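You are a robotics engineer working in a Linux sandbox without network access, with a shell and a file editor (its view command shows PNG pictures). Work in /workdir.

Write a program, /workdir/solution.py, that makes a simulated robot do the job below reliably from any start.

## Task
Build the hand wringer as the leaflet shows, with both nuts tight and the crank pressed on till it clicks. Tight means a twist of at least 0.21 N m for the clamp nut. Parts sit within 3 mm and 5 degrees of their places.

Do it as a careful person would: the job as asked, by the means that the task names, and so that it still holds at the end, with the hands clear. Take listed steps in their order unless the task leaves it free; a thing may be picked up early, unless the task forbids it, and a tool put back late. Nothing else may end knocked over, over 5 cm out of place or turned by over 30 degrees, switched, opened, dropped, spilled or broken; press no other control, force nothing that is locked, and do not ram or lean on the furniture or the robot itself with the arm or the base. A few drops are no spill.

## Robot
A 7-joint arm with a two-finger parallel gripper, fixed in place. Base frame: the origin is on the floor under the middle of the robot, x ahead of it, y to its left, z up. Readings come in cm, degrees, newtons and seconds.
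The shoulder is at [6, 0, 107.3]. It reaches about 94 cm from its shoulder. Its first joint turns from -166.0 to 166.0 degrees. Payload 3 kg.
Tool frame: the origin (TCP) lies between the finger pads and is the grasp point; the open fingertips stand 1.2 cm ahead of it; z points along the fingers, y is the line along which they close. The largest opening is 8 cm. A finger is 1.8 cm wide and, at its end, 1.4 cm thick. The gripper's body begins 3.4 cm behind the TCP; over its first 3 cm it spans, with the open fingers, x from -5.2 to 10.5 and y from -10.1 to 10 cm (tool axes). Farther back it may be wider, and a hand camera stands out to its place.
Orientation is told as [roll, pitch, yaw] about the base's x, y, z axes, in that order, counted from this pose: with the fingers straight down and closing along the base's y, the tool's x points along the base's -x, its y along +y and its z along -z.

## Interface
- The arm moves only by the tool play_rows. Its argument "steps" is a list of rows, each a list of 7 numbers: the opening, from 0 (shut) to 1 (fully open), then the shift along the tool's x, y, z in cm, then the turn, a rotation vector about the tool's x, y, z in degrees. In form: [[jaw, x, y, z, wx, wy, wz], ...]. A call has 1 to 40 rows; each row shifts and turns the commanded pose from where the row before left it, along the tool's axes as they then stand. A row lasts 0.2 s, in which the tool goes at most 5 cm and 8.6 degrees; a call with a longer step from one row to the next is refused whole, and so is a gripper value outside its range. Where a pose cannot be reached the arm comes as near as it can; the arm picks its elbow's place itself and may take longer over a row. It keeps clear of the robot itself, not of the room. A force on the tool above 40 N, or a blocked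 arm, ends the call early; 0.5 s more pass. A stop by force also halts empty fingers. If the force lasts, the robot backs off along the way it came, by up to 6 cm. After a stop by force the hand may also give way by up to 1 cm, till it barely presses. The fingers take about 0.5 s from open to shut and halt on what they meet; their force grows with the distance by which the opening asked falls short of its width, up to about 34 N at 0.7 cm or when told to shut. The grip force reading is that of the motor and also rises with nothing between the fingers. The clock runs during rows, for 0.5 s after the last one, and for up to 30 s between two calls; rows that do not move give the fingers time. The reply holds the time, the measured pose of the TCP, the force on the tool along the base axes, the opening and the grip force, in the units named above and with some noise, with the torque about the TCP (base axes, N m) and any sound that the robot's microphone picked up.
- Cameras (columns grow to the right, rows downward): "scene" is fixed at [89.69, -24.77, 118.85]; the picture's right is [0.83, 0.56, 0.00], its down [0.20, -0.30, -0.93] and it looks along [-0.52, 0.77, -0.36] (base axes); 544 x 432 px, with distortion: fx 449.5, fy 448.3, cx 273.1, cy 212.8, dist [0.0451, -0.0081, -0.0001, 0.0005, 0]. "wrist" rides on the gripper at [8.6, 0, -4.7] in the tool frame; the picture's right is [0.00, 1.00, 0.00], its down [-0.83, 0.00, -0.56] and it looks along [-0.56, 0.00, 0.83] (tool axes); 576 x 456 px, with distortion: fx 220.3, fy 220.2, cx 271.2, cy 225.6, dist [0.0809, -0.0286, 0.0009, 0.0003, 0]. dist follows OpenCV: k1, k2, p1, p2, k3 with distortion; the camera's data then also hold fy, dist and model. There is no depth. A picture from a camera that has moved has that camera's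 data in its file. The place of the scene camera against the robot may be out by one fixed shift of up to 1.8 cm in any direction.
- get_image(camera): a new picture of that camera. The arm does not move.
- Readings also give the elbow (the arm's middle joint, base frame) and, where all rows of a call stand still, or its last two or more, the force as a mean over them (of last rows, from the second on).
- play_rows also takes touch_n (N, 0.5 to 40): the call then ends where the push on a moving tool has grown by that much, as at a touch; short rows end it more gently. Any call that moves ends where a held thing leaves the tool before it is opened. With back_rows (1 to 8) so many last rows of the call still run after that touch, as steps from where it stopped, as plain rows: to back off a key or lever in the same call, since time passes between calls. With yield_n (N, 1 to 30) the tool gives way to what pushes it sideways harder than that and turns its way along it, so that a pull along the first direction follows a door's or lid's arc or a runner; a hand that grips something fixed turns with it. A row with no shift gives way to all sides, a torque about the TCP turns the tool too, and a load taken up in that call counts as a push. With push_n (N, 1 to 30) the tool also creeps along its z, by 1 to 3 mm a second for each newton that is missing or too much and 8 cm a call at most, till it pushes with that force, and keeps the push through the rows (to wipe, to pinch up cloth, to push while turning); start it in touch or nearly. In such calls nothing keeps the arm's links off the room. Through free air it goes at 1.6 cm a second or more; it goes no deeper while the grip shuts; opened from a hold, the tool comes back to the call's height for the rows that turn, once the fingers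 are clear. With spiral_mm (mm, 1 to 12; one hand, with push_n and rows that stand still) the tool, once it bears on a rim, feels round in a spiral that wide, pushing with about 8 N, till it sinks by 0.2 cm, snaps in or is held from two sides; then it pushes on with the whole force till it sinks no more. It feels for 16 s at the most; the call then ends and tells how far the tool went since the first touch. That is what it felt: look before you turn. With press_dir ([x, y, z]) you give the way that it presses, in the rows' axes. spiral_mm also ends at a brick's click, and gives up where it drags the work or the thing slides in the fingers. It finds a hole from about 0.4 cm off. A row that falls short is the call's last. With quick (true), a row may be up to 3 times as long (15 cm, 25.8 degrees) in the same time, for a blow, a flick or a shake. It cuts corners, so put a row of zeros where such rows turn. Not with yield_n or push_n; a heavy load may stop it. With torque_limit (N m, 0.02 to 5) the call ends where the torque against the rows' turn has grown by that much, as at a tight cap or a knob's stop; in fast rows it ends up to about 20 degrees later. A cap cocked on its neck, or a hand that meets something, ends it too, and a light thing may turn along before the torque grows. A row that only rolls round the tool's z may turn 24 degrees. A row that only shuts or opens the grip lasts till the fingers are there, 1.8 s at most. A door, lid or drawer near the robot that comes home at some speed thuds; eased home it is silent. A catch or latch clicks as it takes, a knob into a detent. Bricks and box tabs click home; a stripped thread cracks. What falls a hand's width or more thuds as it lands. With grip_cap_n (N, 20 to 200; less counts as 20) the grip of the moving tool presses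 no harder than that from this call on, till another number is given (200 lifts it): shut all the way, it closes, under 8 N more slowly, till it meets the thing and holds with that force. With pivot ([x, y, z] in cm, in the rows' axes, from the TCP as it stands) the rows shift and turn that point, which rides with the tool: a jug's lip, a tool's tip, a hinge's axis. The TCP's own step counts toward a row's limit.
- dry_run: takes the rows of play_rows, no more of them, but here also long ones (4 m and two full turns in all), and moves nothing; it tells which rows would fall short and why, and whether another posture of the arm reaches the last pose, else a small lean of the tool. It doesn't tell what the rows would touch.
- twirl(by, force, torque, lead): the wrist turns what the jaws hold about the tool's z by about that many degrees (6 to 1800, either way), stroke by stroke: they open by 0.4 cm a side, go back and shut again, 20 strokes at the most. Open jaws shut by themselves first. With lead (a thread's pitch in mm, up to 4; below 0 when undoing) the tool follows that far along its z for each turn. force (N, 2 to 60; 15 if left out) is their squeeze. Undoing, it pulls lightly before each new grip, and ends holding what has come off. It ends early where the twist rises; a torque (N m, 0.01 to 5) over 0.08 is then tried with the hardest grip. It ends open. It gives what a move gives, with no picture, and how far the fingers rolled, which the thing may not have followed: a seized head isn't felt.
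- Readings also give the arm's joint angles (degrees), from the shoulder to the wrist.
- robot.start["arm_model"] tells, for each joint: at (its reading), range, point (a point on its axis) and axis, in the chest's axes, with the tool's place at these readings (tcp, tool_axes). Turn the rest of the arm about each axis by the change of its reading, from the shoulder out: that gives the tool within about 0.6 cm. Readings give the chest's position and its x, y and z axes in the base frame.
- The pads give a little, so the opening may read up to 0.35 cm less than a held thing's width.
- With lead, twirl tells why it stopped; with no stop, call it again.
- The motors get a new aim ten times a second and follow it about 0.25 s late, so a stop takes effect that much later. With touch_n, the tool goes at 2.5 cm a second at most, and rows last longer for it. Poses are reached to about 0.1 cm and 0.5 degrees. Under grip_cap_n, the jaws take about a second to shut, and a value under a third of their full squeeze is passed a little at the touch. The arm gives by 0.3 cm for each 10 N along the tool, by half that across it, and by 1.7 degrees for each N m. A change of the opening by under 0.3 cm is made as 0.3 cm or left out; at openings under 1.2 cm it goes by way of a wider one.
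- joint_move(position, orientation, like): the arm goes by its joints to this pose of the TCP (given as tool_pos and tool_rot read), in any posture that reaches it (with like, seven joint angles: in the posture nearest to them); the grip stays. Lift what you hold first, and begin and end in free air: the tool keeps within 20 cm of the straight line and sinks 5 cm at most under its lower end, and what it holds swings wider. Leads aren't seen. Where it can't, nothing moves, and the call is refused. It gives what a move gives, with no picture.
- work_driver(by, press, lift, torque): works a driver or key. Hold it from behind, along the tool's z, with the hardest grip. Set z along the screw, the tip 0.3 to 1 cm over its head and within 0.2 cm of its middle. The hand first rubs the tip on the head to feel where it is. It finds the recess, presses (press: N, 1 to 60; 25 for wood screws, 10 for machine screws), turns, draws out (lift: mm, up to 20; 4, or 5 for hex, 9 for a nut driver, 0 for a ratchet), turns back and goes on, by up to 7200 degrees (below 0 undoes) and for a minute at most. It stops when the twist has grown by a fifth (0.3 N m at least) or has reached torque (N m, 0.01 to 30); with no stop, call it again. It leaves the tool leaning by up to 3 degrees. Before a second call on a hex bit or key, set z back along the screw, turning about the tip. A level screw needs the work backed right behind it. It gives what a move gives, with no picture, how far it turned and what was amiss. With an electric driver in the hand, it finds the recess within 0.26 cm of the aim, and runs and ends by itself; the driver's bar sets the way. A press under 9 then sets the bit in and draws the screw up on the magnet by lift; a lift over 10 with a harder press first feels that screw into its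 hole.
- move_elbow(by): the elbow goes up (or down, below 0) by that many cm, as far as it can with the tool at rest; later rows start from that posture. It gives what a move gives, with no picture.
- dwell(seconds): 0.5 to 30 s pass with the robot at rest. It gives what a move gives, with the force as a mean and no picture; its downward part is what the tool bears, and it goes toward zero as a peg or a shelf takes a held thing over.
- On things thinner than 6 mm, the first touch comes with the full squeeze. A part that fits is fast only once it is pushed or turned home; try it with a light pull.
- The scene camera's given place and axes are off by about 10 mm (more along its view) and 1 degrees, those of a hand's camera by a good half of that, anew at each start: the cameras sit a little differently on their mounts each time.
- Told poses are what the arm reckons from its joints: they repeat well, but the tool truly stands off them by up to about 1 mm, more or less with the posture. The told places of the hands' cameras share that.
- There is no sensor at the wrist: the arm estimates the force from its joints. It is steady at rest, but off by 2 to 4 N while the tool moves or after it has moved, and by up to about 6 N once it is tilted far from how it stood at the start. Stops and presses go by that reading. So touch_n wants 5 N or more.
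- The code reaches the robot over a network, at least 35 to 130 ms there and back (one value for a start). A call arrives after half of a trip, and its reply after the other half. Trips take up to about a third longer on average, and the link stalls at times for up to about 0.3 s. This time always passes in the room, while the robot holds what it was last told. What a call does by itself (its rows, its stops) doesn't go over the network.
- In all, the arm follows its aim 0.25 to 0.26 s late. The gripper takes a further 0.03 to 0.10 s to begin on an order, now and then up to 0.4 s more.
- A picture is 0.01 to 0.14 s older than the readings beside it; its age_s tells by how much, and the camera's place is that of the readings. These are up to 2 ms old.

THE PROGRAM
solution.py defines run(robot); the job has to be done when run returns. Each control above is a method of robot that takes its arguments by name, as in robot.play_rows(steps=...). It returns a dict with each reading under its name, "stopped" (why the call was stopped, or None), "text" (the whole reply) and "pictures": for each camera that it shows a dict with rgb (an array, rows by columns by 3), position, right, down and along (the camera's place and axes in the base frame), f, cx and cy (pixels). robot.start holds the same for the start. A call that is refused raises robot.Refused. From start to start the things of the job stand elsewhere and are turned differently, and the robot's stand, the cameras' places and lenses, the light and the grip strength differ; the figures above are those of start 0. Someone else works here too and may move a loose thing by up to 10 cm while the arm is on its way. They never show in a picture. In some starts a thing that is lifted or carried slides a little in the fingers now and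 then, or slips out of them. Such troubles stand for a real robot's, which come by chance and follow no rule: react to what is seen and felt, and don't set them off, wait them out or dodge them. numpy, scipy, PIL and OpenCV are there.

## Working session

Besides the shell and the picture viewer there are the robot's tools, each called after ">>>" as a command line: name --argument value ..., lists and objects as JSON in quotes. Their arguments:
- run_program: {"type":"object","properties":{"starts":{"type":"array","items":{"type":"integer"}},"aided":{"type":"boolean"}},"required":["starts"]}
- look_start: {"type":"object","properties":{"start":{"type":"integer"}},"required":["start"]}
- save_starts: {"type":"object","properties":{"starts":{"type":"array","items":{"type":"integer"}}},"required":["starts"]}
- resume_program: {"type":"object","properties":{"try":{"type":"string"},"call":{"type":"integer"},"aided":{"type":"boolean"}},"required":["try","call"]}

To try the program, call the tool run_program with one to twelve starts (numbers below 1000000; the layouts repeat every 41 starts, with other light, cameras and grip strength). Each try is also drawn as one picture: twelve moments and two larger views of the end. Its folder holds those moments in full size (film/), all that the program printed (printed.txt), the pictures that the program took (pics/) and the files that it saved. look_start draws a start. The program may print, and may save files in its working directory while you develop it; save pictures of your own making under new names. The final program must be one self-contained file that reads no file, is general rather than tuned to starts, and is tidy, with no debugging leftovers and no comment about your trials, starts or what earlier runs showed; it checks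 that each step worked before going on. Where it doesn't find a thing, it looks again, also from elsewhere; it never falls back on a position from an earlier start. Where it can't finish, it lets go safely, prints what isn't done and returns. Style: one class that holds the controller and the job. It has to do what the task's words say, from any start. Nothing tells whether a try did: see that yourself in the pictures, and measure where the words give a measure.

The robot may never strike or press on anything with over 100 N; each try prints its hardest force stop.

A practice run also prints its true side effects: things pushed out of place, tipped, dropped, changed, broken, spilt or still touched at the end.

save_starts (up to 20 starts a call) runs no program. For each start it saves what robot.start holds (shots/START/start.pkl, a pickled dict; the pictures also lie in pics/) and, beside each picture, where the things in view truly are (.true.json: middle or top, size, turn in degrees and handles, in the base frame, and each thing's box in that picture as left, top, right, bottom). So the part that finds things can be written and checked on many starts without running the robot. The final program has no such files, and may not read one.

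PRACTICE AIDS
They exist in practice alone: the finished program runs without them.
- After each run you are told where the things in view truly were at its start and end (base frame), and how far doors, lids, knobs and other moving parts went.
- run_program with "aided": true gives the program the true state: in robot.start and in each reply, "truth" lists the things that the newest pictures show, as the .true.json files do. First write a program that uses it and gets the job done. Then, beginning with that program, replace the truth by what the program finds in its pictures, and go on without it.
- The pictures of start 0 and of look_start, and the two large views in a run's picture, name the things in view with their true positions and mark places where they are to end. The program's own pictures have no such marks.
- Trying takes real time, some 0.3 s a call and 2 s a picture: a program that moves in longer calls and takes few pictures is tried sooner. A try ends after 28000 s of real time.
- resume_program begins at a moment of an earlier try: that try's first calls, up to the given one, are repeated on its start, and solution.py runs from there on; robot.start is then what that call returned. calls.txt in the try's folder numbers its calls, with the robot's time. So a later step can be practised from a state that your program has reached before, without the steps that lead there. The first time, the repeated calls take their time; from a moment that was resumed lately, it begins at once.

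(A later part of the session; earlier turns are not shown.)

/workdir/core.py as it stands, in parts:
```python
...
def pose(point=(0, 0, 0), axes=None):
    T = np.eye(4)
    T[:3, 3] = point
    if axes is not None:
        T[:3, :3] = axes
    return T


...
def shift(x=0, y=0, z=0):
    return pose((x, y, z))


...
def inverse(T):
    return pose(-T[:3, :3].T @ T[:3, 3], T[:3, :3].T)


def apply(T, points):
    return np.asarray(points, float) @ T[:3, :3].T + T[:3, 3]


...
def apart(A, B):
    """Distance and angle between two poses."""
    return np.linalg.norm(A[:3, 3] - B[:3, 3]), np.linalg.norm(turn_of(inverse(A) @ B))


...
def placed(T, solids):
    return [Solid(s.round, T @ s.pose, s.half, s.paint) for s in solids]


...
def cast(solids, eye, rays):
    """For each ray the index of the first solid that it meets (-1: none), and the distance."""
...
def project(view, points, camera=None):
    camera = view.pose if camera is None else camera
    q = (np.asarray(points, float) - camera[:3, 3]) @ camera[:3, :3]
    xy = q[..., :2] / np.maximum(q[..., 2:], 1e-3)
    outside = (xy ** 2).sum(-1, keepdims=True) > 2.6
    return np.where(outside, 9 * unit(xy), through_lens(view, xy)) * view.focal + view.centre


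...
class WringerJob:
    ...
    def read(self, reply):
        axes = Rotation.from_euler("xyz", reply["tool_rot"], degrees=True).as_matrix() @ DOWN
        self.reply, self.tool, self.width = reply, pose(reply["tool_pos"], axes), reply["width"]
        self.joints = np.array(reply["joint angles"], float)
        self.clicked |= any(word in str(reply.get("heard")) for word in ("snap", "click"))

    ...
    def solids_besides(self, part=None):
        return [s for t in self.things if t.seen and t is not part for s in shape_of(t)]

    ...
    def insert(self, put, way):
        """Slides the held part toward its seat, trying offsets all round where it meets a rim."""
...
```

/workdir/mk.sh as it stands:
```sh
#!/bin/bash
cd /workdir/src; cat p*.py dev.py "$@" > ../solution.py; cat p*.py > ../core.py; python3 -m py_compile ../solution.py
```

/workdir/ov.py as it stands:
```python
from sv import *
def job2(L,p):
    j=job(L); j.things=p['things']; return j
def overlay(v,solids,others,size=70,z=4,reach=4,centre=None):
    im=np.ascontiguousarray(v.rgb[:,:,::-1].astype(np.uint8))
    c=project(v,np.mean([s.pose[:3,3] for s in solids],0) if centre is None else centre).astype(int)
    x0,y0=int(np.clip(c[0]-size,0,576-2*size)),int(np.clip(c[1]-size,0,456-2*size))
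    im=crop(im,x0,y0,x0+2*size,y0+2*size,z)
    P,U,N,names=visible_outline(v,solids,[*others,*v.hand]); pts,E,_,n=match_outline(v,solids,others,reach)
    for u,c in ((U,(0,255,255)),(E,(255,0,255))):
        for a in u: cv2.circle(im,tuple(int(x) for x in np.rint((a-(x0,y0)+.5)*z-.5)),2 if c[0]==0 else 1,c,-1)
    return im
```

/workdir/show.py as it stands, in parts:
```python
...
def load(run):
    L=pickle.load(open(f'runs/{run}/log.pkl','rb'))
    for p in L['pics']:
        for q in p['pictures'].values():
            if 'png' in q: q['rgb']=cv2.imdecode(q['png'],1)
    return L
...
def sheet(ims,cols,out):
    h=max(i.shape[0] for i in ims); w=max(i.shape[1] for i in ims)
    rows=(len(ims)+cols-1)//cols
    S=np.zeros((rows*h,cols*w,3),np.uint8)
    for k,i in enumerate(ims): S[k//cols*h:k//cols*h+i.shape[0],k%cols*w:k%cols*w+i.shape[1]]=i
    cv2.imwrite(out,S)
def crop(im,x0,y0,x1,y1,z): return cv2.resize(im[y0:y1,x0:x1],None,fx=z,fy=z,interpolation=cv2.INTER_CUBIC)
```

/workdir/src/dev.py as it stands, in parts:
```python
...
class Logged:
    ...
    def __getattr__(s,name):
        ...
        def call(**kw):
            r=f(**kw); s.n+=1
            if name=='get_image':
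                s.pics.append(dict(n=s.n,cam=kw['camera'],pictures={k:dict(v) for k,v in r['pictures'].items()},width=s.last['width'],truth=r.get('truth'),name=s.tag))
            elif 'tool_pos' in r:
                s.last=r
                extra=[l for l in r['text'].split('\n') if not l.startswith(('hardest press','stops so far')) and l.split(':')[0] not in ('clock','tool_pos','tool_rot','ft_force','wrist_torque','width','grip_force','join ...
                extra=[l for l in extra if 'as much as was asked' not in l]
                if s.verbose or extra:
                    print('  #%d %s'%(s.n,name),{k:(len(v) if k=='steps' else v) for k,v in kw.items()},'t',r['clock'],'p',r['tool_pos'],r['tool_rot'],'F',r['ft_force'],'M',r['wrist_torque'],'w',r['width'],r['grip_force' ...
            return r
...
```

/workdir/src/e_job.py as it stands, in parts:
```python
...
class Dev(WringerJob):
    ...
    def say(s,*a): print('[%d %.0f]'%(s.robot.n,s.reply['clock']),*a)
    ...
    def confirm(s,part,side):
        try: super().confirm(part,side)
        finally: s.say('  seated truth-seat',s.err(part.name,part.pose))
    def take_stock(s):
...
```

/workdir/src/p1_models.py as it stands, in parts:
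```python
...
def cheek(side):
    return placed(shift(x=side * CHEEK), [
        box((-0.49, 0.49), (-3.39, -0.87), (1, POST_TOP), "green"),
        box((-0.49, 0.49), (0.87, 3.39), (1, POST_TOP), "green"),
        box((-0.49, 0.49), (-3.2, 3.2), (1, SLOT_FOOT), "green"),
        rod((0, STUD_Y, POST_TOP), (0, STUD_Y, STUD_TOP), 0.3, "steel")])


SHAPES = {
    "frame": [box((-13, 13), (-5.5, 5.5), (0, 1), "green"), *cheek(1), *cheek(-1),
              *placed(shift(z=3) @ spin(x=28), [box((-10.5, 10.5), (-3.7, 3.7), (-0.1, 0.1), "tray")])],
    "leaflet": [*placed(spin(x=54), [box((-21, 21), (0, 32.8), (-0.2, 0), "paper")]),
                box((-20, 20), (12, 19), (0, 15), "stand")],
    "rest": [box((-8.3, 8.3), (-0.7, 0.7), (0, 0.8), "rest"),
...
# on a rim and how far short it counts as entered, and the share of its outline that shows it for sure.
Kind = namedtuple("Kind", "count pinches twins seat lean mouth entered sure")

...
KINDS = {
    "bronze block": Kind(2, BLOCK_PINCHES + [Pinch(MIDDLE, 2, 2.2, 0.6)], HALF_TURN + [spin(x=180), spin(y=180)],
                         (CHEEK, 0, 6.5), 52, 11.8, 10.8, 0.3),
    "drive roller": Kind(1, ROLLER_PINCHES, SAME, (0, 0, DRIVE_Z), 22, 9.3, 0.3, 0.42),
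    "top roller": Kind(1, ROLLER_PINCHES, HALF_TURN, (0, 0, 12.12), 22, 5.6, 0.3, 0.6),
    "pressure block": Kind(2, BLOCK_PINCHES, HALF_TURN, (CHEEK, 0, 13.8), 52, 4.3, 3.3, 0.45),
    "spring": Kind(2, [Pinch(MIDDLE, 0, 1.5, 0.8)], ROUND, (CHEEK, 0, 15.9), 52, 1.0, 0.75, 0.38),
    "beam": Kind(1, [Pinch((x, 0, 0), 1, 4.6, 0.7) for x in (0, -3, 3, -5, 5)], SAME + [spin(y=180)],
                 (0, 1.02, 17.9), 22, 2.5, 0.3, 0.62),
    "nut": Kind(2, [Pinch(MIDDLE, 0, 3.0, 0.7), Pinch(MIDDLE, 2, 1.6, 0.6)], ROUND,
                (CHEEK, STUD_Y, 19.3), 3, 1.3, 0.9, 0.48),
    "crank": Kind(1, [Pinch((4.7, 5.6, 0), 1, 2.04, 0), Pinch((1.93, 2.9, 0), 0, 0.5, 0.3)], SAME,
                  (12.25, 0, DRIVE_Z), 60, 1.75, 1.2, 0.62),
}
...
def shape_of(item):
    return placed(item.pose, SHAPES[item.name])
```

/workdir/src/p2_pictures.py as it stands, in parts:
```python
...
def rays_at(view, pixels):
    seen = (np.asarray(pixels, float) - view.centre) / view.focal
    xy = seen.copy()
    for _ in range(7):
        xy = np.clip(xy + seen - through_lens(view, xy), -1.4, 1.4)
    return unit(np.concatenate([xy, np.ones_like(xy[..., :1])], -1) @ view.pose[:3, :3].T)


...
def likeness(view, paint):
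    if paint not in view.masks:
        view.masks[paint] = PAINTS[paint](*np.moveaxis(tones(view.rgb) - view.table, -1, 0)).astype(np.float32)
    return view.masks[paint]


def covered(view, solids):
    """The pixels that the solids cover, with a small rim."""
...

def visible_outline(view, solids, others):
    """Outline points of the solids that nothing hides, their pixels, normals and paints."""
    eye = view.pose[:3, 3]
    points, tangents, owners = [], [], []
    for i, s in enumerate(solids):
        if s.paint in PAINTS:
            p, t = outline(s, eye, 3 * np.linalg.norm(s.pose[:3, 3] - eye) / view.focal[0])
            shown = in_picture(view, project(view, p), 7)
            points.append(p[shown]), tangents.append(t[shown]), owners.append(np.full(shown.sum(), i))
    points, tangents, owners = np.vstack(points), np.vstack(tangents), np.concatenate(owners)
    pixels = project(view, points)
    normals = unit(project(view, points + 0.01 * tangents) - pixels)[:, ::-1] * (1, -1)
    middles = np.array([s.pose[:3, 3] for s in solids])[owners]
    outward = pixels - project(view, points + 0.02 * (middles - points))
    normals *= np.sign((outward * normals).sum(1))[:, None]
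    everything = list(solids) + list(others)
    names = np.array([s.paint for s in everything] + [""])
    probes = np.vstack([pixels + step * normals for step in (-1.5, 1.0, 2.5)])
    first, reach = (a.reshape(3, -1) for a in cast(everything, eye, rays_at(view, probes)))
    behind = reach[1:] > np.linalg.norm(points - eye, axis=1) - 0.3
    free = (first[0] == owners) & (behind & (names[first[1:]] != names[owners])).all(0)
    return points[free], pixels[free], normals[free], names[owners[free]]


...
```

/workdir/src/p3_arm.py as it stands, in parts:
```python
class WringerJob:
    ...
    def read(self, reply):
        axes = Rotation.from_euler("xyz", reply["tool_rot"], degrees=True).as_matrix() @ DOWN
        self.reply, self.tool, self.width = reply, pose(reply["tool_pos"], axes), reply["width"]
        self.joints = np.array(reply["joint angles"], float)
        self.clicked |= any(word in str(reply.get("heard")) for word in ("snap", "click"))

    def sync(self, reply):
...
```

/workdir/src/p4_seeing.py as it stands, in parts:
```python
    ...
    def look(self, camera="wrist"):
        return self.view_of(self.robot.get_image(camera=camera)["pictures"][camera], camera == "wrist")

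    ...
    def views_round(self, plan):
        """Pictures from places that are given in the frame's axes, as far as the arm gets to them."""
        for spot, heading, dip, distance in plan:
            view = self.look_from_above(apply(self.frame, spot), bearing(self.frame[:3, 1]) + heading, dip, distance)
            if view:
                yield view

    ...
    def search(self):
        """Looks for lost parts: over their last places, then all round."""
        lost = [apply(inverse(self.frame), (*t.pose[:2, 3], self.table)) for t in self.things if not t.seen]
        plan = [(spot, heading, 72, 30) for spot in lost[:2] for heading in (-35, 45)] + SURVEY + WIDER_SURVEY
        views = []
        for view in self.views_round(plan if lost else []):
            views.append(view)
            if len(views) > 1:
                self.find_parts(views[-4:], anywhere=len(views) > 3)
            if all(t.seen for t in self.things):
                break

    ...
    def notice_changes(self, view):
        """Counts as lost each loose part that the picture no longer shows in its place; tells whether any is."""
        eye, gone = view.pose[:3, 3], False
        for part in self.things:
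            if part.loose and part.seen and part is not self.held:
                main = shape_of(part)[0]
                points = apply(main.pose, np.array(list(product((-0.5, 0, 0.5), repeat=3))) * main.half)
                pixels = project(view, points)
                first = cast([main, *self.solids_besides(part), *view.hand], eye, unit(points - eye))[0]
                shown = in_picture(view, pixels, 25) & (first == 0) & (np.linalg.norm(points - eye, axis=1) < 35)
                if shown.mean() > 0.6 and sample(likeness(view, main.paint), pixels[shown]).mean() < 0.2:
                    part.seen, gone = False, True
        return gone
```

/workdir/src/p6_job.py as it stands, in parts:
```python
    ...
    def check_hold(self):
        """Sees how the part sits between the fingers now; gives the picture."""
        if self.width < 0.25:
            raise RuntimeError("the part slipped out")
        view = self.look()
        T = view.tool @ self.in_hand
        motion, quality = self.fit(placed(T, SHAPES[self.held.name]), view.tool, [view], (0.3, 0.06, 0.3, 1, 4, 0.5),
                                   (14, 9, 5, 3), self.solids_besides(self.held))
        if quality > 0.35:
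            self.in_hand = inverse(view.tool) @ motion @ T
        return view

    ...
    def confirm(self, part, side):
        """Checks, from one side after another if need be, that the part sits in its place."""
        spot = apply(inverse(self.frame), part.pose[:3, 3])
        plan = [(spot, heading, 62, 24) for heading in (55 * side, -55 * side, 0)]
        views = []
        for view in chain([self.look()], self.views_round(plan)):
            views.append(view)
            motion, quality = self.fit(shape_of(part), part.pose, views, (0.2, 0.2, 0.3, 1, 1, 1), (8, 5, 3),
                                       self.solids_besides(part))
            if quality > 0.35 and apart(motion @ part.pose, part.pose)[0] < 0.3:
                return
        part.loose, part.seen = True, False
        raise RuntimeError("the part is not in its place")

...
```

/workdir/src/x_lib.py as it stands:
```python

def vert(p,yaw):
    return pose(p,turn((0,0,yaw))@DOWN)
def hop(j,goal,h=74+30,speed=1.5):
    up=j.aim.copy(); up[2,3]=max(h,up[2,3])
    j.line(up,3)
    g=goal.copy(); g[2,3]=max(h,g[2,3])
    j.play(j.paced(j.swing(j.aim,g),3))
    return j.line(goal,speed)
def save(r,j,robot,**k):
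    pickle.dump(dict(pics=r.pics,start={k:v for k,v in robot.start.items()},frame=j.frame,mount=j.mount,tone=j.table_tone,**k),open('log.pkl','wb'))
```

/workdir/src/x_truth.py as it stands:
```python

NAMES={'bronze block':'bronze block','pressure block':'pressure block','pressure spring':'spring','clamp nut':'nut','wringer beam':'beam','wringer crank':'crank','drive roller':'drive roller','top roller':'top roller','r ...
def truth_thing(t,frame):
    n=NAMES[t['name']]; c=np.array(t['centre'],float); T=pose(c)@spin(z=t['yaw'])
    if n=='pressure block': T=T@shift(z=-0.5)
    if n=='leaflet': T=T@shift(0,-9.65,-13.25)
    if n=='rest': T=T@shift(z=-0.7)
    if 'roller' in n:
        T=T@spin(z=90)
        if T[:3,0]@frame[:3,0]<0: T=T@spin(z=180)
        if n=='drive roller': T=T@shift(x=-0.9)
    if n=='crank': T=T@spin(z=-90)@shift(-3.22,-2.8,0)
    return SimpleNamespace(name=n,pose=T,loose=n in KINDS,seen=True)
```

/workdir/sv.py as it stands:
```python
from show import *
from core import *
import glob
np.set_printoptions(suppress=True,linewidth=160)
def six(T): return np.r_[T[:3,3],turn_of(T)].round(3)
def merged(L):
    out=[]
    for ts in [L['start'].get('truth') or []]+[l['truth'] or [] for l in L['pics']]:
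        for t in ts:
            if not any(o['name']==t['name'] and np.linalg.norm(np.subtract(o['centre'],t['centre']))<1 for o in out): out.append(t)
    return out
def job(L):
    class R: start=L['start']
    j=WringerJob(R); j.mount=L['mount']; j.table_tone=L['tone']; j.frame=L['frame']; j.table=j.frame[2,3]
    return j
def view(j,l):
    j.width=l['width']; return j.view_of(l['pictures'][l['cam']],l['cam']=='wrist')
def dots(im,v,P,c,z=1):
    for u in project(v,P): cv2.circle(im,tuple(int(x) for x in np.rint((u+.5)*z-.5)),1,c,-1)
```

```bash
cd /workdir && python3 - <<'E'
p='src/p2_pictures.py'; s=open(p).read()
s=s.replace('''def visible_outline(''','''def painted(view, solids, others):
    """How much like the first solid's paint each pixel looks in which a solid of that paint should show."""
    own = [s for s in solids if s.paint == solids[0].paint]
    near = covered(view, own)
    pixels = np.argwhere(near)[:, ::-1]
    mask = np.zeros(near.shape, np.uint8)
    if len(pixels):
        everything = own + [s for s in solids if s.paint != solids[0].paint] + [*others, *view.hand]
        first = cast(everything, view.pose[:3, 3], rays_at(view, pixels))[0]
        mask[near] = (0 <= first) & (first < len(own))
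    return likeness(view, solids[0].paint)[cv2.erode(mask, np.ones((3, 3))) > 0]


def visible_outline(''')
open(p,'w').write(s)
E
./mk.sh x_lib.py x_truth.py e_job.py; cat > /tmp/w.py <<'E'
import sys,time; sys.path.insert(0,'/workdir')
from ov import *
L=load('025_start3')
for i in (9,10,14,15,16,17):
    p=L['pics'][i]
    j=job2(L,p); v=view(j,p); part=[t for t in j.things if t.name=='bronze block' and not t.loose][-1]
    out=[]
    for dz in (0,.5,1,2,5):
        a=painted(v,placed(shift(z=dz),shape_of(part)),j.solids_besides(part)); out.append('%d %.2f'%(len(a),a.mean() if len(a) else -1))
    print(i,out)
for i in (1,3,6,11,50,53):
    p=L['pics'][i]
    j=job2(L,L['pics'][6]); v=view(j,p); out=[]; t0=time.time()
    for t in j.things:
        if t.loose:
            a=painted(v,shape_of(t),j.solids_besides(t)); 
            if len(a): out.append('%s %d %.2f'%(t.name[:5],len(a),a.mean()))
    print(i,out,'%.1f'%(time.time()-t0))
E
python3 /tmp/w.py
```

```text
9 ['0 -1.00', '0 -1.00', '0 -1.00', '2 0.34', '38 0.00']
10 ['136 0.89', '141 0.89', '150 0.78', '162 0.51', '219 0.08']
14 ['0 -1.00', '0 -1.00', '0 -1.00', '0 -1.00', '44 0.00']
15 ['132 0.91', '135 0.91', '144 0.80', '159 0.50', '215 0.09']
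16 ['140 0.79', '147 0.88', '152 0.84', '167 0.57', '215 0.12']
17 ['8 0.02', '7 0.02', '6 0.03', '4 0.04', '26 0.00']
1 ['bronz 123 1.00', 'bronz 88 0.98', 'drive 2605 0.77', 'top r 3263 1.00', 'press 2 1.00', 'press 206 1.00', 'sprin 75 1.00', 'beam 672 0.87', 'nut 156 0.97', 'nut 173 0.98', 'crank 431 1.00'] 0.2
3 ['bronz 308 1.00', 'bronz 323 1.00', 'drive 3566 0.61', 'top r 4185 0.99', 'press 170 1.00', 'press 189 0.98', 'sprin 92 0.90', 'sprin 61 1.00', 'beam 5545 0.85', 'nut 221 1.00', 'nut 208 1.00', 'crank 280 1.00'] 0.3
6 ['bronz 1242 1.00', 'bronz 311 0.92', 'drive 3477 0.72', 'top r 4626 0.97', 'press 204 0.97', 'sprin 1042 0.72', 'beam 361 0.99', 'nut 394 0.92'] 0.3
11 ['bronz 1217 0.99', 'press 1380 1.00', 'beam 13800 1.00'] 0.3
50 ['bronz 1324 0.02', 'drive 9369 0.22', 'top r 14598 0.96', 'press 1286 0.98', 'beam 5956 0.90'] 0.4
53 ['sprin 644 0.98', 'nut 921 0.97', 'nut 2961 0.97', 'crank 2597 0.99'] 0.2
```

```bash
cd /workdir && python3 - <<'E'
p='src/p4_seeing.py'; s=open(p).read()
a=s.index('        eye, gone = view.pose[:3, 3], False'); b=s.index('        return gone')
s=s[:a]+'''        gone = False
        for part in self.things:
            if part.loose and part.seen and part is not self.held and apart(part.pose, view.pose)[0] < 35:
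                alike = painted(view, shape_of(part), self.solids_besides(part))
                if len(alike) > 100 and alike.mean() < 0.25 * KINDS[part.name].alike:
                    part.seen, gone = False, True
'''+s[b:]
open(p,'w').write(s)
p='src/p6_job.py'; s=open(p).read()
a=s.index('        views = []\n        for view in chain'); b=s.index('        part.loose, part.seen = True, False')
s=s[:a]+'''        for view in chain([self.look()], self.views_round(plan)):
            alike = painted(view, shape_of(part), self.solids_besides(part))
            if len(alike) > 60 and alike.mean() > KINDS[part.name].alike:
                return
'''+s[b:]
s=s.replace('''        if quality > 0.35:
            self.in_hand = inverse(view.tool) @ motion @ T
''','''        distance, angle = apart(motion @ T, T)
        if quality > 0.45 and max(distance, angle / 20) > KINDS[self.held.name].slid:
            self.in_hand = inverse(view.tool) @ motion @ T
''')
open(p,'w').write(s)
p='src/p1_models.py'; s=open(p).read()
s=s.replace('mouth entered sure")','mouth entered sure alike slid")')
s=s.replace('11.8, 10.8, 0.3)','11.8, 10.8, 0.4, 0.6, 0.15)').replace('9.3, 0.3, 0.42)','9.3, 0.3, 0.42, 0.3, 0.15)').replace('5.6, 0.3, 0.6)','5.6, 0.3, 0.6, 0.6, 0.15)')
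s=s.replace('4.3, 3.3, 0.45)','4.3, 3.3, 0.45, 0.6, 0.15)').replace('1.0, 0.75, 0.38)','1.0, 0.75, 0.38, 0.4, 0.6)').replace('2.5, 0.3, 0.62)','2.5, 0.3, 0.62, 0.5, 0.15)')
s=s.replace('1.3, 0.9, 0.48)','1.3, 0.9, 0.48, 0.6, 0.15)').replace('1.75, 1.2, 0.62)','1.75, 1.2, 0.62, 0.6, 0.15)')
open(p,'w').write(s)
p='src/e_job.py'; s=open(p).read()
s=s.replace('''        try: super().confirm(part,side)
''','''        global painted
        keep=painted
        def painted(*a):
            r=keep(*a); s.say('  painted',len(r),'%.2f'%(r.mean() if len(r) else -1)); return r
        try: super().confirm(part,side)
''').replace("finally: s.say('  seated","finally: painted=keep; s.say('  seated")
open(p,'w').write(s)
E
./mk.sh x_lib.py x_truth.py e_job.py; grep -n "heard" -r runs/022*/printed.txt | head -3; python3 - <<'E'
import pickle
L=pickle.load(open('/workdir/runs/025_start3/log.pkl','rb')); print(list(L['start'].keys()))
E
```

```text
18:  #27 play_rows {'steps': 17, 'touch_n': 7} t 610.7 p [65.65, -6.97, 82.69] [-0.2, 0.0, 90.0] F [-1.5, -2.3, -1.6] M [0.14, -0.2, -0.17] w 1.94 40.5 q [8, 31, -15, 116, 13, 35, -106] heard: snap stopped in row 17: the force on the tool changed by as much as was asked; the commanded pose now lies on the row's line, as far along as the tool got
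['stopped', 'text', 'clock', 'tool_pos', 'tool_rot', 'ft_force', 'wrist_torque', 'width', 'grip_force', 'joint angles', 'elbow', 'chest position', 'chest axes', 'truth', 'pictures', 'arm_model']
```

```bash
cd /workdir && python3 - <<'E'
p='src/p3_arm.py'; s=open(p).read()
s=s.replace('''        self.clicked |= any(word in str(reply.get("heard")) for word in ("snap", "click"))
''','''        heard = reply["text"].partition("heard:")[2].partition("\\n")[0]
        self.clicked |= "snap" in heard or "click" in heard
''')
open(p,'w').write(s)
p='src/dev.py'; s=open(p).read()
s=s.replace("'q',[round(q) for q in r['joint angles']],*extra)","'q',[round(q) for q in r['joint angles']],*extra,r.get('heard',''))")
open(p,'w').write(s)
E
./mk.sh x_lib.py x_truth.py e_job.py
```

```text
(no output)
```

>>> run_program --starts '[3]' --aided true

```text
start 3: the program ran to its end; ended at 704 s after 337 calls; force stops 0; side effects: none; picture: runs/026_start3/film.png
truly, at the start (base frame, cm): drive roller middle [49.3, 7.0, 76.7], turned 175.0 degrees; top roller middle [43.0, 8.5, 76.7], turned 175.0 degrees; bronze block middle [36.4, 30.3, 75.1], turned -159.0 degrees; pressure block middle [50.3, 26.0, 75.4], turned 16.0 degrees; pressure spring middle [72.7, 17.7, 75.2], turned -72.0 degrees; bronze block middle [41.0, -8.3, 75.1], turned -14.0 degrees; pressure block middle [58.6, -12.8, 75.4], turned 154.0 degrees; pressure spring middle [57.9, -7.4, 75.2], turned 55.0 degrees; wringer beam middle [45.8, 43.9, 74.6], turned 80.0 degrees; clamp nut middle [72.0, 6.7, 74.8], turned 95.0 degrees; clamp nut middle [70.3, 1.0, 74.8], turned 142.0 degrees; wringer crank middle [67.5, 32.5, 75.0], turned -32.0 degrees; roller rest middle [46.0,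 8.2, 74.7], turned -95.0 degrees; wringer leaflet middle [87.3, 8.8, 87.3], turned -84.0 degrees
truly, at the end (base frame, cm): drive roller middle [60.1, 9.1, 82.4], turned 180.0 degrees; top roller middle [60.0, 10.0, 86.1], turned 0.0 degrees; bronze block middle [60.0, -1.0, 80.5], turned -90.0 degrees; pressure block middle [60.0, 21.0, 88.3], turned -90.0 degrees; pressure block middle [60.0, -1.0, 88.3], turned 90.0 degrees; pressure spring middle [60.0, -1.0, 89.9], turned -59.0 degrees; wringer beam middle [61.0, 10.1, 91.9], turned -90.0 degrees; clamp nut middle [72.0, 6.7, 74.8], turned 95.0 degrees; clamp nut middle [42.6, 24.0, 74.8], turned -7.0 degrees; roller rest middle [46.0, 8.2, 74.7], turned -95.0 degrees
nut: the part lies otherwise than planned for
nut: the part sits badly in the fingers
nut: the part lies otherwise than planned for
nut: the part sits badly in the fingers
Stopped: gave up on the nut. Not fitted: nut, nut, crank.
```

```bash
cd /workdir && cut -c1-170 runs/026_start3/log.txt | grep -v "fit settle" | head -170
```

```text
[13 21] frame [ 60.054   9.986  74.031  -0.002   0.002 -90.   ] mount [-0.084  0.397  0.571  0.801  0.248  0.139] unseen []
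[13 21] awkward [] cpu 80
[13 21] STEP bronze block call 13
[13 21] take bronze block [-20.2 -23.5   1.1] lean 0 w 1.9 jaw 3.9 q3 0 plan_seating cpu 80
[20 65]   fit check_hold 1 [ 0.   -0.01 -0.06  0.02  0.32 -0.02] q0.89
[20 65]   hold w 1.82 truth-est (tool) [-0.01 -0.02 -0.01] tilt0
[22 70]   fit check_hold 1 [-0.01 -0.   -0.05  0.11  0.4  -0.  ] q0.89
[22 70]   hold w 1.82 truth-est (tool) [-0.03 -0.09  0.02] tilt0
[22 70]   fit seat 1 [ 0.04 -0.1   0.01  0.    0.    0.  ] q0.73
[25 78]   touch 5 at [11.05 -0.02 17.71] F [-0.1 -1.  -2.3]
[26 81]   touch 9 at [10.99 -0.02 16.42] F [ 0.9  2.9 -2.9]
  #27 play_rows {'steps': 3} t 82.7 p [59.86, -1.02, 91.26] [0.3, 0.1, -179.9] F [-1.1, -0.7, -0.4] M [0.25, -0.11, -0.07] w 2.72 0.1 q [-12, 12, 11, 129, -4, 39, -178] h
[29 84]   painted 6 0.52
[31 90]   painted 136 0.90
[31 90]   seated truth-seat [-0.06  0.04 -0.04] tilt0
[31 90] STEP bronze block call 31
[31 90] take bronze block [ 18.3 -19.    1.1] lean 0 w 1.9 jaw 3.9 q3 0 plan_seating cpu 81
[38 104]   fit check_hold 1 [-0.05 -0.02 -0.04 -0.02  1.48 -0.02] q0.89
[38 104]   hold w 1.82 truth-est (tool) [-0.1   0.07  0.01] tilt0
[40 109]   fit check_hold 1 [-0.05 -0.01 -0.03  0.09  0.34 -0.01] q0.89
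[40 109]   hold w 1.82 truth-est (tool) [-0.06  0.02 -0.01] tilt0
[40 109]   fit seat 1 [-0.01  0.06  0.01  0.    0.    0.  ] q0.80
[43 116]   touch 5 at [-10.98  -0.02  18.16] F [ 0.9 -3.1 -0.3]
[46 120]   touch 5 at [-11.18   0.1   18.29] F [ 1.  -2.2 -0.7]
[49 123]   touch 5 at [-11.1    0.23  18.34] F [-0.9 -1.  -1.4]
[52 127]   touch 5 at [-10.95   0.05  18.22] F [ 1.4 -2.4 -1.6]
[55 131]   touch 5 at [-10.9    0.09  18.26] F [-0.2 -2.2 -1.2]
[58 134]   touch 5 at [-10.9   -0.02  18.16] F [ 1.5 -2.2 -0.4]
[61 138]   touch 5 at [-11.11  -0.03  18.14] F [ 1.1 -2.1 -1.2]
[64 142]   touch 5 at [-11.27  -0.02  18.13] F [ 1.1 -1.6 -2.3]
[67 145]   touch 5 at [-11.26   0.28  18.36] F [ 1.6 -2.3 -1.3]
[70 149]   touch 5 at [-11.03   0.26  18.36] F [-0.1 -1.   0.4]
[73 152]   touch 5 at [-10.89   0.35  18.35] F [ 0.7 -0.9  0.2]
[76 156]   touch 5 at [-10.84   0.28  18.35] F [ 1.2 -0.7  0.2]
[79 160]   touch 5 at [-10.77  -0.02  18.15] F [ 2.1 -2.3 -1.4]
[82 164]   touch 5 at [-10.79  -0.09  17.98] F [-0.8 -1.  -0.7]
[86 171]   painted 19 0.51
[88 174]   painted 146 0.94
[88 174]   seated truth-seat [-0.   -0.11 -0.04] tilt0
[88 174] STEP drive roller call 88
[88 174] take drive roller [  2.1 -10.7   2.7] lean 0 w 3.8 jaw 5.8 q3 0 plan_seating cpu 83
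[97 192]   fit check_hold 1 [ 0.   -0.   -0.07 -0.   -0.08  0.02] q0.40
[97 192]   hold w 3.73 truth-est (tool) [-0.04  0.03 -0.07] tilt90
[99 196]   fit check_hold 1 [-0.   -0.   -0.07 -0.   -0.12  0.03] q0.34
[99 196]   hold w 3.73 truth-est (tool) [-0.03 -0.   -0.07] tilt90
[104 219]   touch 5 at [ 0.06 -0.    8.31] F [ 0.1  0.  -4.2]
[107 224]   painted 12402 0.54
[107 224]   seated truth-seat [-0.01 -0.05 -0.  ] tilt90
[107 224] STEP top roller call 107
[107 224] take top roller [  1.5 -17.    2.7] lean 0 w 3.8 jaw 5.8 q3 0 plan_seating cpu 85
[116 243]   fit check_hold 1 [ 0.   -0.   -0.08 -0.   -0.08  0.09] q0.98
[116 243]   hold w 3.73 truth-est (tool) [ 0.05 -0.03 -0.07] tilt90
[118 250]   fit check_hold 1 [ 0.    0.   -0.09 -0.   -0.09  0.1 ] q0.97
[118 250]   hold w 3.73 truth-est (tool) [ 0.04 -0.   -0.1 ] tilt90
[122 268]   touch 5 at [ 0.02 -0.01 12.15] F [ 1.  -1.1 -5.4]
[125 272]   painted 16934 1.00
[125 272]   seated truth-seat [-0.01 -0.05 -0.05] tilt90
[125 272] STEP pressure block call 125
[125 272] take pressure block [22.8 -1.4  0.9] lean 0 w 1.9 jaw 3.9 q3 0 plan_seating cpu 87
[132 287]   fit check_hold 1 [-0.05 -0.01  0.14  0.1  -1.46 -0.01] q0.83
[132 287]   hold w 1.8 truth-est (tool) [-0.05  0.04  0.02] tilt0
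[134 291]   fit check_hold 1 [ 0.    0.    0.01  0.05 -0.57 -0.02] q0.77
[134 291]   hold w 1.8 truth-est (tool) [0.03 0.02 0.03] tilt1
[134 291]   fit seat 1 [-0.01  0.05  0.01  0.    0.    0.  ] q0.83
[140 305]   painted 248 0.91
[140 305]   seated truth-seat [-0.   -0.11 -0.04] tilt0
[140 305] STEP pressure block call 140
[140 305] take pressure block [-16.   -9.7   0.9] lean 0 w 1.9 jaw 3.9 q3 0 plan_seating cpu 88
[147 318]   fit check_hold 1 [ 0.01 -0.   -0.12  0.19  1.46 -0.02] q0.70
[147 318]   hold w 1.82 truth-est (tool) [-0.13 -0.   -0.01] tilt0
[149 324]   fit check_hold 1 [ 0.03 -0.01 -0.13  0.2   1.38 -0.04] q0.69
[149 324]   hold w 1.82 truth-est (tool) [ 0.01  0.05 -0.01] tilt0
[149 324]   fit seat 1 [0.02 0.1  0.01 0.   0.   0.  ] q0.83
[152 332]   touch 5 at [-11.04   0.08  17.98] F [ 2.4 -0.9 -0.7]
[155 335]   touch 5 at [-11.06   0.03  17.95] F [ 1.4 -2.3 -0.3]
[158 339]   touch 5 at [-11.04   0.22  18.11] F [ 1.9 -1.9 -0.6]
[161 343]   touch 5 at [-10.93   0.27  18.1 ] F [ 2.2  0.1 -0.2]
[164 346]   touch 5 at [-10.85   0.02  17.9 ] F [ 1.1 -2.2  0.5]
[167 350]   touch 5 at [-10.86  -0.01  17.88] F [ 1.7 -0.6 -1. ]
[170 354]   touch 5 at [-11.08  -0.01  17.89] F [ 1.1 -1.3  0.5]
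[173 357]   touch 5 at [-11.2    0.08  17.99] F [ 1.  -2.4 -1.2]
[176 361]   touch 5 at [-11.24   0.28  18.12] F [ 1.5 -1.7 -0.9]
[179 364]   touch 5 at [-11.03   0.36  18.1 ] F [ 2.5 -0.9  0.5]
[182 368]   touch 5 at [-10.88   0.32  18.11] F [ 0.7 -1.8  0.9]
[185 372]   touch 5 at [-10.76   0.28  18.13] F [ 0.8 -0.8 -0.3]
[188 376]   touch 5 at [-10.7    0.06  17.98] F [ 0.3 -0.3 -1.5]
[191 379]   touch 5 at [-10.73  -0.02  17.9 ] F [ 0.7 -1.7 -0.8]
[197 388]   painted 253 0.91
[197 388]   seated truth-seat [-0.04 -0.15 -0.04] tilt0
[197 388] STEP spring call 197
[197 388] take spring [17.4 -2.   1.2] lean 7 w 1.5 jaw 3.5 q3 -1 plan_seating cpu 92
[204 405]   fit check_hold 1 [-0.16 -0.02  0.12  0.01 -1.22 -0.  ] q0.65
[204 405]   hold w 1.46 truth-est (tool) [ 0.16 -0.03 -0.06] tilt0
[207 416]   fit check_hold 1 [-0.13 -0.01  0.1   0.2  -1.55  0.  ] q0.67
[207 416]   hold w 1.46 truth-est (tool) [ 0.06 -0.06  0.01] tilt0
[207 416]   fit seat 1 [ 0.02 -0.03 -0.    0.    0.    0.  ] q0.65
[213 429]   painted 260 0.99
[213 429]   seated truth-seat [-0.03 -0.03 -0.03] tilt0
[213 429] STEP spring call 213
[213 429] take spring [-7.7 12.8  1.2] lean 14 w 1.5 jaw 3.5 q3 0 plan_seating cpu 96
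[220 447]   fit check_hold 1 [-0.05  0.01 -0.09 -0.09 -0.2  -0.  ] q0.31
[220 447]   hold w 1.44 truth-est (tool) [0.1  0.06 0.09] tilt0
[222 455]   fit check_hold 1 [-0.21  0.02  0.33 -0.03 -4.91  0.  ] q0.70
[222 455]   hold w 1.44 truth-est (tool) [ 0.11 -0.05  0.04] tilt0
[222 455]   fit seat 1 [0.01 0.01 0.   0.   0.   0.  ] q0.60
[228 468]   painted 363 0.86
[228 468]   seated truth-seat [-0.03 -0.07 -0.03] tilt0
[228 468] STEP beam call 228
[228 468] take beam [-33.8 -14.2   0.6] lean 0 w 4.6 jaw 6.6 q3 0 plan_seating cpu 97
[237 490]   fit check_hold 1 [ 0.   -0.   -0.03  0.02  0.01 -0.02] q0.73
[237 490]   hold w 4.54 truth-est (tool) [ 0.06 -0.04  0.01] tilt0
[239 500]   fit check_hold 1 [ 0.    0.   -0.03 -0.03  0.12 -0.07] q0.84
[239 500]   hold w 4.54 truth-est (tool) [0.09 0.   0.03] tilt0
[242 507]   touch 5 at [-0.03  1.   17.83] F [ 1.2 -1.7 -0.9]
[245 510]   painted 46051 1.00
[245 510]   seated truth-seat [-0.11 -0.08 -0.03] tilt0
[245 510] STEP nut call 245
[245 510] take nut [ 9.  10.4  0.8] lean 21 w 3.0 jaw 5.0 q3 -0 plan_setting_down cpu 134
[252 556]   fit check_hold 1 [ 0.57 -0.04 -0.19 -0.   -4.36  0.01] q0.26
[252 556]   hold w 2.86 truth-est (tool) [-0.11 -0.07  0.02] tilt0
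[254 564]   fit check_hold 1 [-0.23  0.   -0.05 -0.06  4.54  0.  ] q0.25
[254 564]   hold w 2.86 truth-est (tool) [-0.09 -0.02  0.05] tilt0
[258 572] take nut [-14.  -18.    0.8] lean 0 w 3.0 jaw 5.0 q3 0 plan_seating cpu 135
[265 584]   fit check_hold 1 [-0.91 -0.    0.25  0.04  6.32 -0.  ] q0.87
[265 584]   hold w 2.9 truth-est (tool) [ 0.77 -0.   -0.27] tilt0
nut: the part sits badly in the fingers
[266 584]   fit check_hold 1 [-0.1   0.01  0.09 -0.06 -0.82 -0.  ] q0.87
[266 584]   hold w 2.9 truth-est (tool) [ 0.77 -0.01 -0.27] tilt0
[268 589]   fit check_hold 1 [-0.02 -0.   -0.01  0.02 -0.03  0.  ] q0.51
[268 589]   hold w 2.9 truth-est (tool) [ 0.66 -0.09 -0.28] tilt6
[272 596] take nut [-14.  -18.    0.8] lean 0 w 3.0 jaw 5.0 q3 0 plan_seating cpu 136
nut: the part lies otherwise than planned for
[274 601] take nut [-13.9 -17.4   0.8] lean 0 w 3.0 jaw 5.0 q3 0 plan_seating cpu 137
[281 610]   fit check_hold 1 [-0.89 -0.    0.33 -0.03  6.26  0.  ] q0.87
[281 610]   hold w 2.88 truth-est (tool) [ 0.82  0.04 -0.22] tilt0
nut: the part sits badly in the fingers
[282 610]   fit check_hold 1 [-0.09 -0.    0.07  0.01 -0.67  0.01] q0.85
[282 610]   hold w 2.88 truth-est (tool) [ 0.82  0.04 -0.23] tilt0
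[284 615]   fit check_hold 1 [-0.04 -0.01  0.03  0.15 -0.92  0.01] q0.48
[284 615]   hold w 2.88 truth-est (tool) [ 0.72 -0.03 -0.25] tilt6
[288 622] take nut [-14.  -18.    0.8] lean 0 w 3.0 jaw 5.0 q3 0 plan_seating cpu 138
nut: the part lies otherwise than planned for
[290 627] take nut [-13.9 -17.3   0.8] lean 0 w 3.0 jaw 5.0 q3 0 plan_seating cpu 138
[297 636]   fit check_hold 1 [-0.97  0.01  0.3  -0.01  5.43  0.  ] q0.85
[297 636]   hold w 2.9 truth-est (tool) [ 0.85 -0.   -0.34] tilt0
nut: the part sits badly in the fingers
[298 636]   fit check_hold 1 [-0.09  0.    0.07 -0.   -0.65 -0.  ] q0.85
[298 636]   hold w 2.9 truth-est (tool) [ 0.75  0.02 -0.25] tilt0
[300 641]   fit check_hold 1 [-0.03 -0.    0.01 -0.06 -0.36  0.01] q0.51
[300 641]   hold w 2.9 truth-est (tool) [ 0.77 -0.06 -0.29] tilt6
[304 648] take nut [-14.  -18.    0.8] lean 0 w 3.0 jaw 5.0 q3 0 plan_seating cpu 139
nut: the part lies otherwise than planned for
[306 653] take nut [-14.  -17.2   0.8] lean 0 w 3.0 jaw 5.0 q3 0 plan_seating cpu 140
[313 662]   fit check_hold 1 [-0.91 -0.01  0.24  0.01  5.76 -0.  ] q0.87
[313 662]   hold w 2.88 truth-est (tool) [ 0.73  0.03 -0.23] tilt0
nut: the part sits badly in the fingers
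[314 662]   fit check_hold 1 [-0.08  0.    0.07 -0.05 -0.59 -0.  ] q0.87
[314 662]   hold w 2.88 truth-est (tool) [ 0.74  0.02 -0.24] tilt0
[316 666]   fit check_hold 1 [-0.03  0.    0.   -0.12 -0.15  0.  ] q0.63
[316 666]   hold w 2.88 truth-est (tool) [ 0.71 -0.05 -0.26] tilt6
[320 674] take nut [-14.  -18.    0.8] lean 0 w 3.0 jaw 5.0 q3 0 plan_seating cpu 141
nut: the part lies otherwise than planned for
[322 678] take nut [-13.9 -17.2   0.8] lean 0 w 3.0 jaw 5.0 q3 0 plan_seating cpu 141
[329 688]   fit check_hold 1 [-0.92  0.    0.3  -0.04  6.25  0.  ] q0.87
[329 688]   hold w 2.9 truth-est (tool) [ 0.73 -0.03 -0.23] tilt0
nut: the part sits badly in the fingers
Stopped: gave up on the nut. Not fitted: nut, nut, crank.
[330 688]   fit check_hold 1 [-0.1  -0.01  0.09 -0.   -0.86  0.01] q0.86
[330 688]   hold w 2.9 truth-est (tool) [ 0.73 -0.03 -0.23] tilt0
[332 692]   fit check_hold 1 [-0.08 -0.02  0.07  0.24 -1.03  0.02] q0.57
```

```bash
cd /workdir && cat > /tmp/v.py <<'E'
import sys; sys.path.insert(0,'/workdir')
from ov import *
L=load('026_start3'); ims=[]
for i,p in enumerate(L['pics']):
    if p['n'] in (22,40):
        j=job2(L,p); v=view(j,p); side=1 if p['n']==22 else -1
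        posts=placed(j.frame,cheek(side))
        oth=[s for t in j.things if t.name in('frame','leaflet') for s in shape_of(t) if all(apart(s.pose,q.pose)[0]>.01 for q in posts)]+placed(v.tool@p['in_hand'],SHAPES[p['held']])
        print(p['n'],apply(inverse(j.frame),v.pose[:3,3]))
        ims.append(overlay(v,posts,oth,96,4,centre=apply(j.frame,(side*11,0,16))))
for i,p in enumerate(L['pics']):
    if p['n'] in (252,265):
        j=job2(L,p); v=view(j,p)
        ims.append(overlay(v,placed(v.tool@p['in_hand'],SHAPES[p['held']]),[],64,6,14))
sheet(ims,2,'/tmp/a.png'); print('ok')
E
python3 /tmp/v.py
```

```text
22 [10.93474334  7.93442509 26.81141001]
40 [-10.83492353  -7.9464787   26.81787913]
ok
```

View /tmp/a.png

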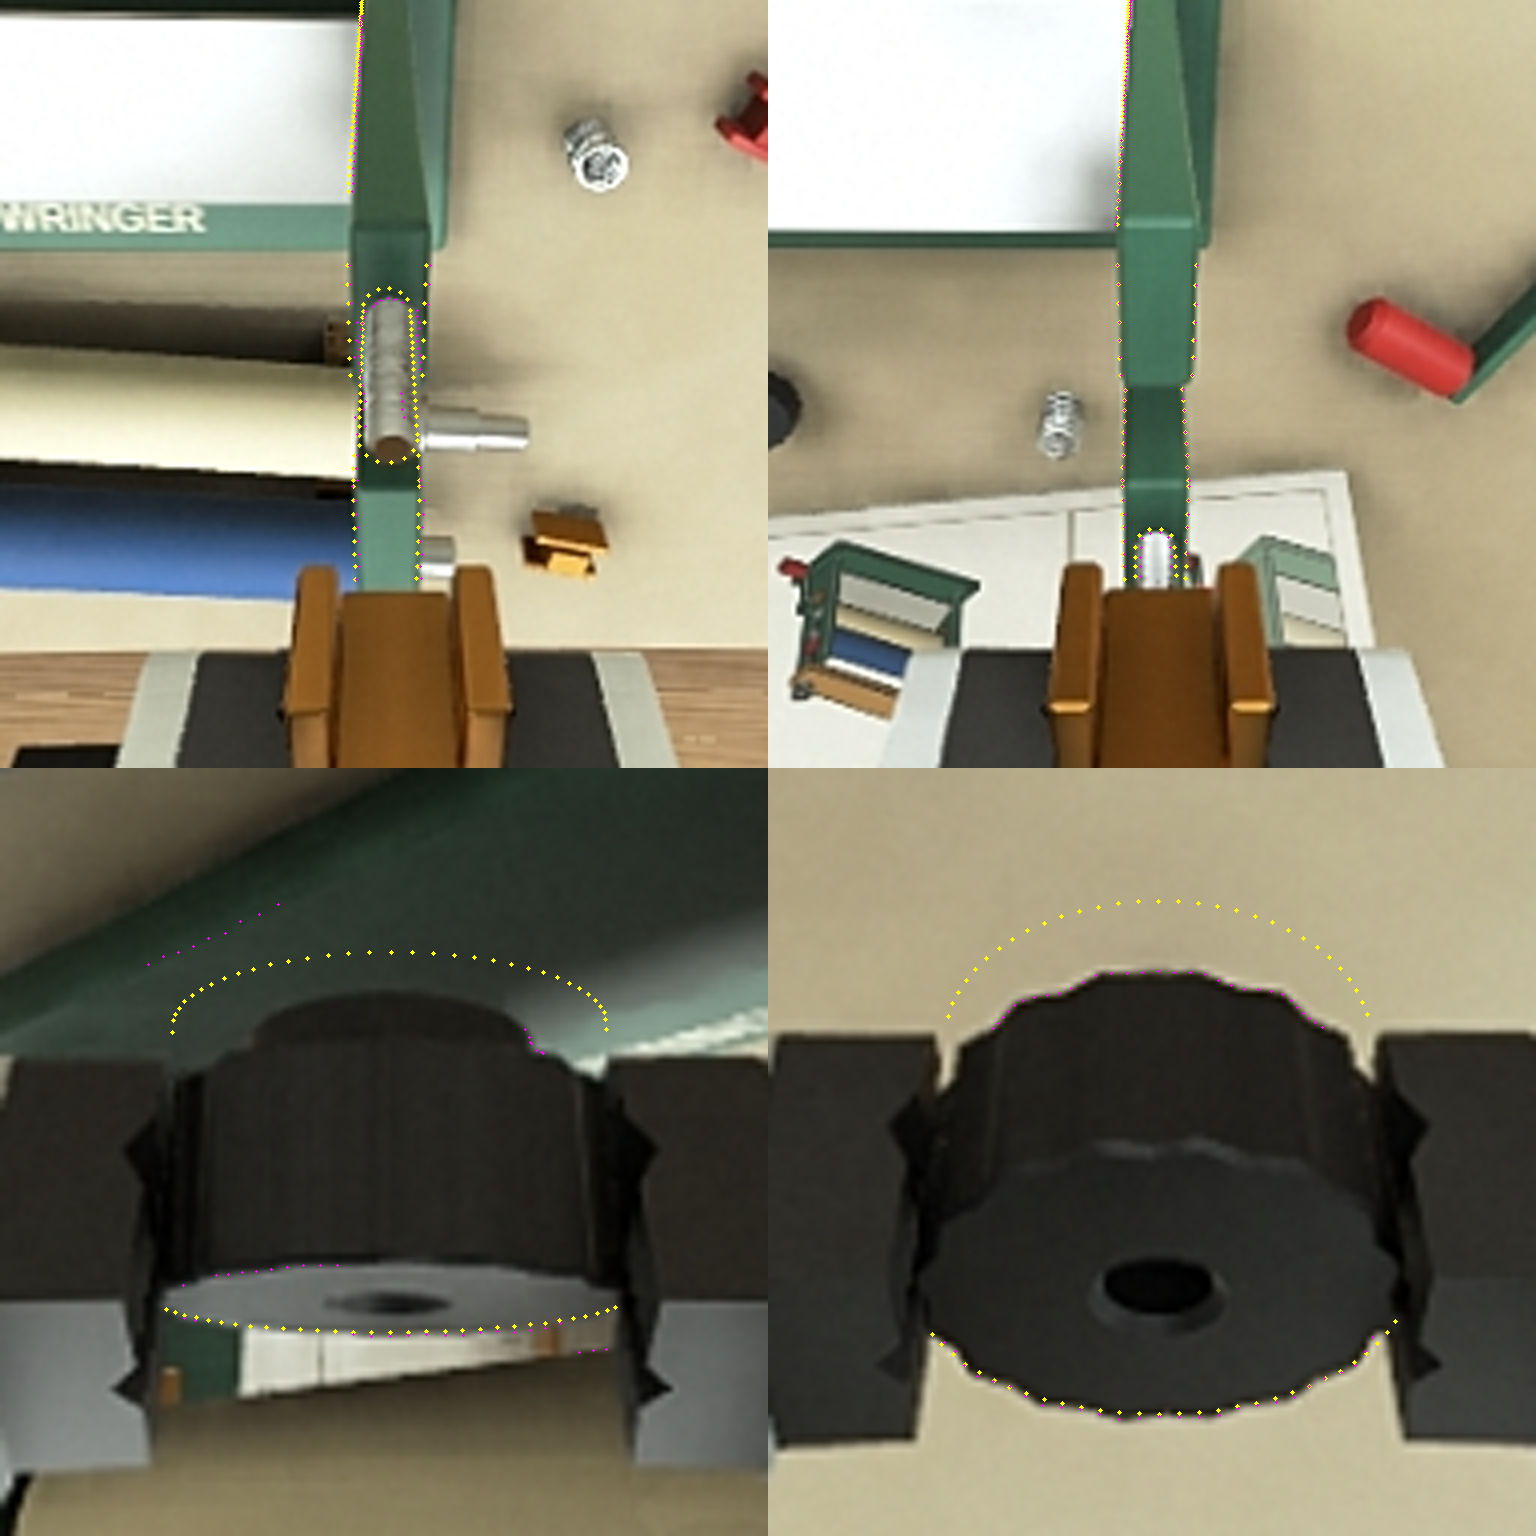

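```bash
cd /workdir && cat > /tmp/v.py <<'E'
import sys; sys.path.insert(0,'/workdir')
from ov import *
L=load('026_start3'); ims=[]
def ring(im,v,T,r,z,x0,y0,zz):
    a=np.linspace(0,6.3,60); P=project(v,apply(T,np.c_[r*np.cos(a),r*np.sin(a),z+0*a]))
    cv2.polylines(im,[np.rint((P-(x0,y0)+.5)*zz-.5).astype(np.int32)],False,(255,255,0),1)
for i,p in enumerate(L['pics']):
    if p['n'] in (252,265,247,260):
        j=job2(L,p); v=view(j,p)
        T=v.tool@p['in_hand'] if p['held'] else min((t for t in j.things if t.name=='nut'),key=lambda t:apart(t.pose,v.tool)[0]).pose
        size=48 if p['held'] else 32; z=8 if p['held'] else 12
        c=project(v,T[:3,3]).astype(int)
        im=crop((255*(img(p)/255.)**.6).astype(np.uint8),c[0]-size,c[1]-size,c[0]+size,c[1]+size,z)
        for r,h in ((1.48,.8),(1.48,-.3),(.9,-.8)): ring(im,v,T,r,h,c[0]-size,c[1]-size,z)
        ims.append(im)
sheet(ims,2,'/tmp/a.png'); print('ok',len(ims))
E
python3 /tmp/v.py
```

```text
ok 4
```

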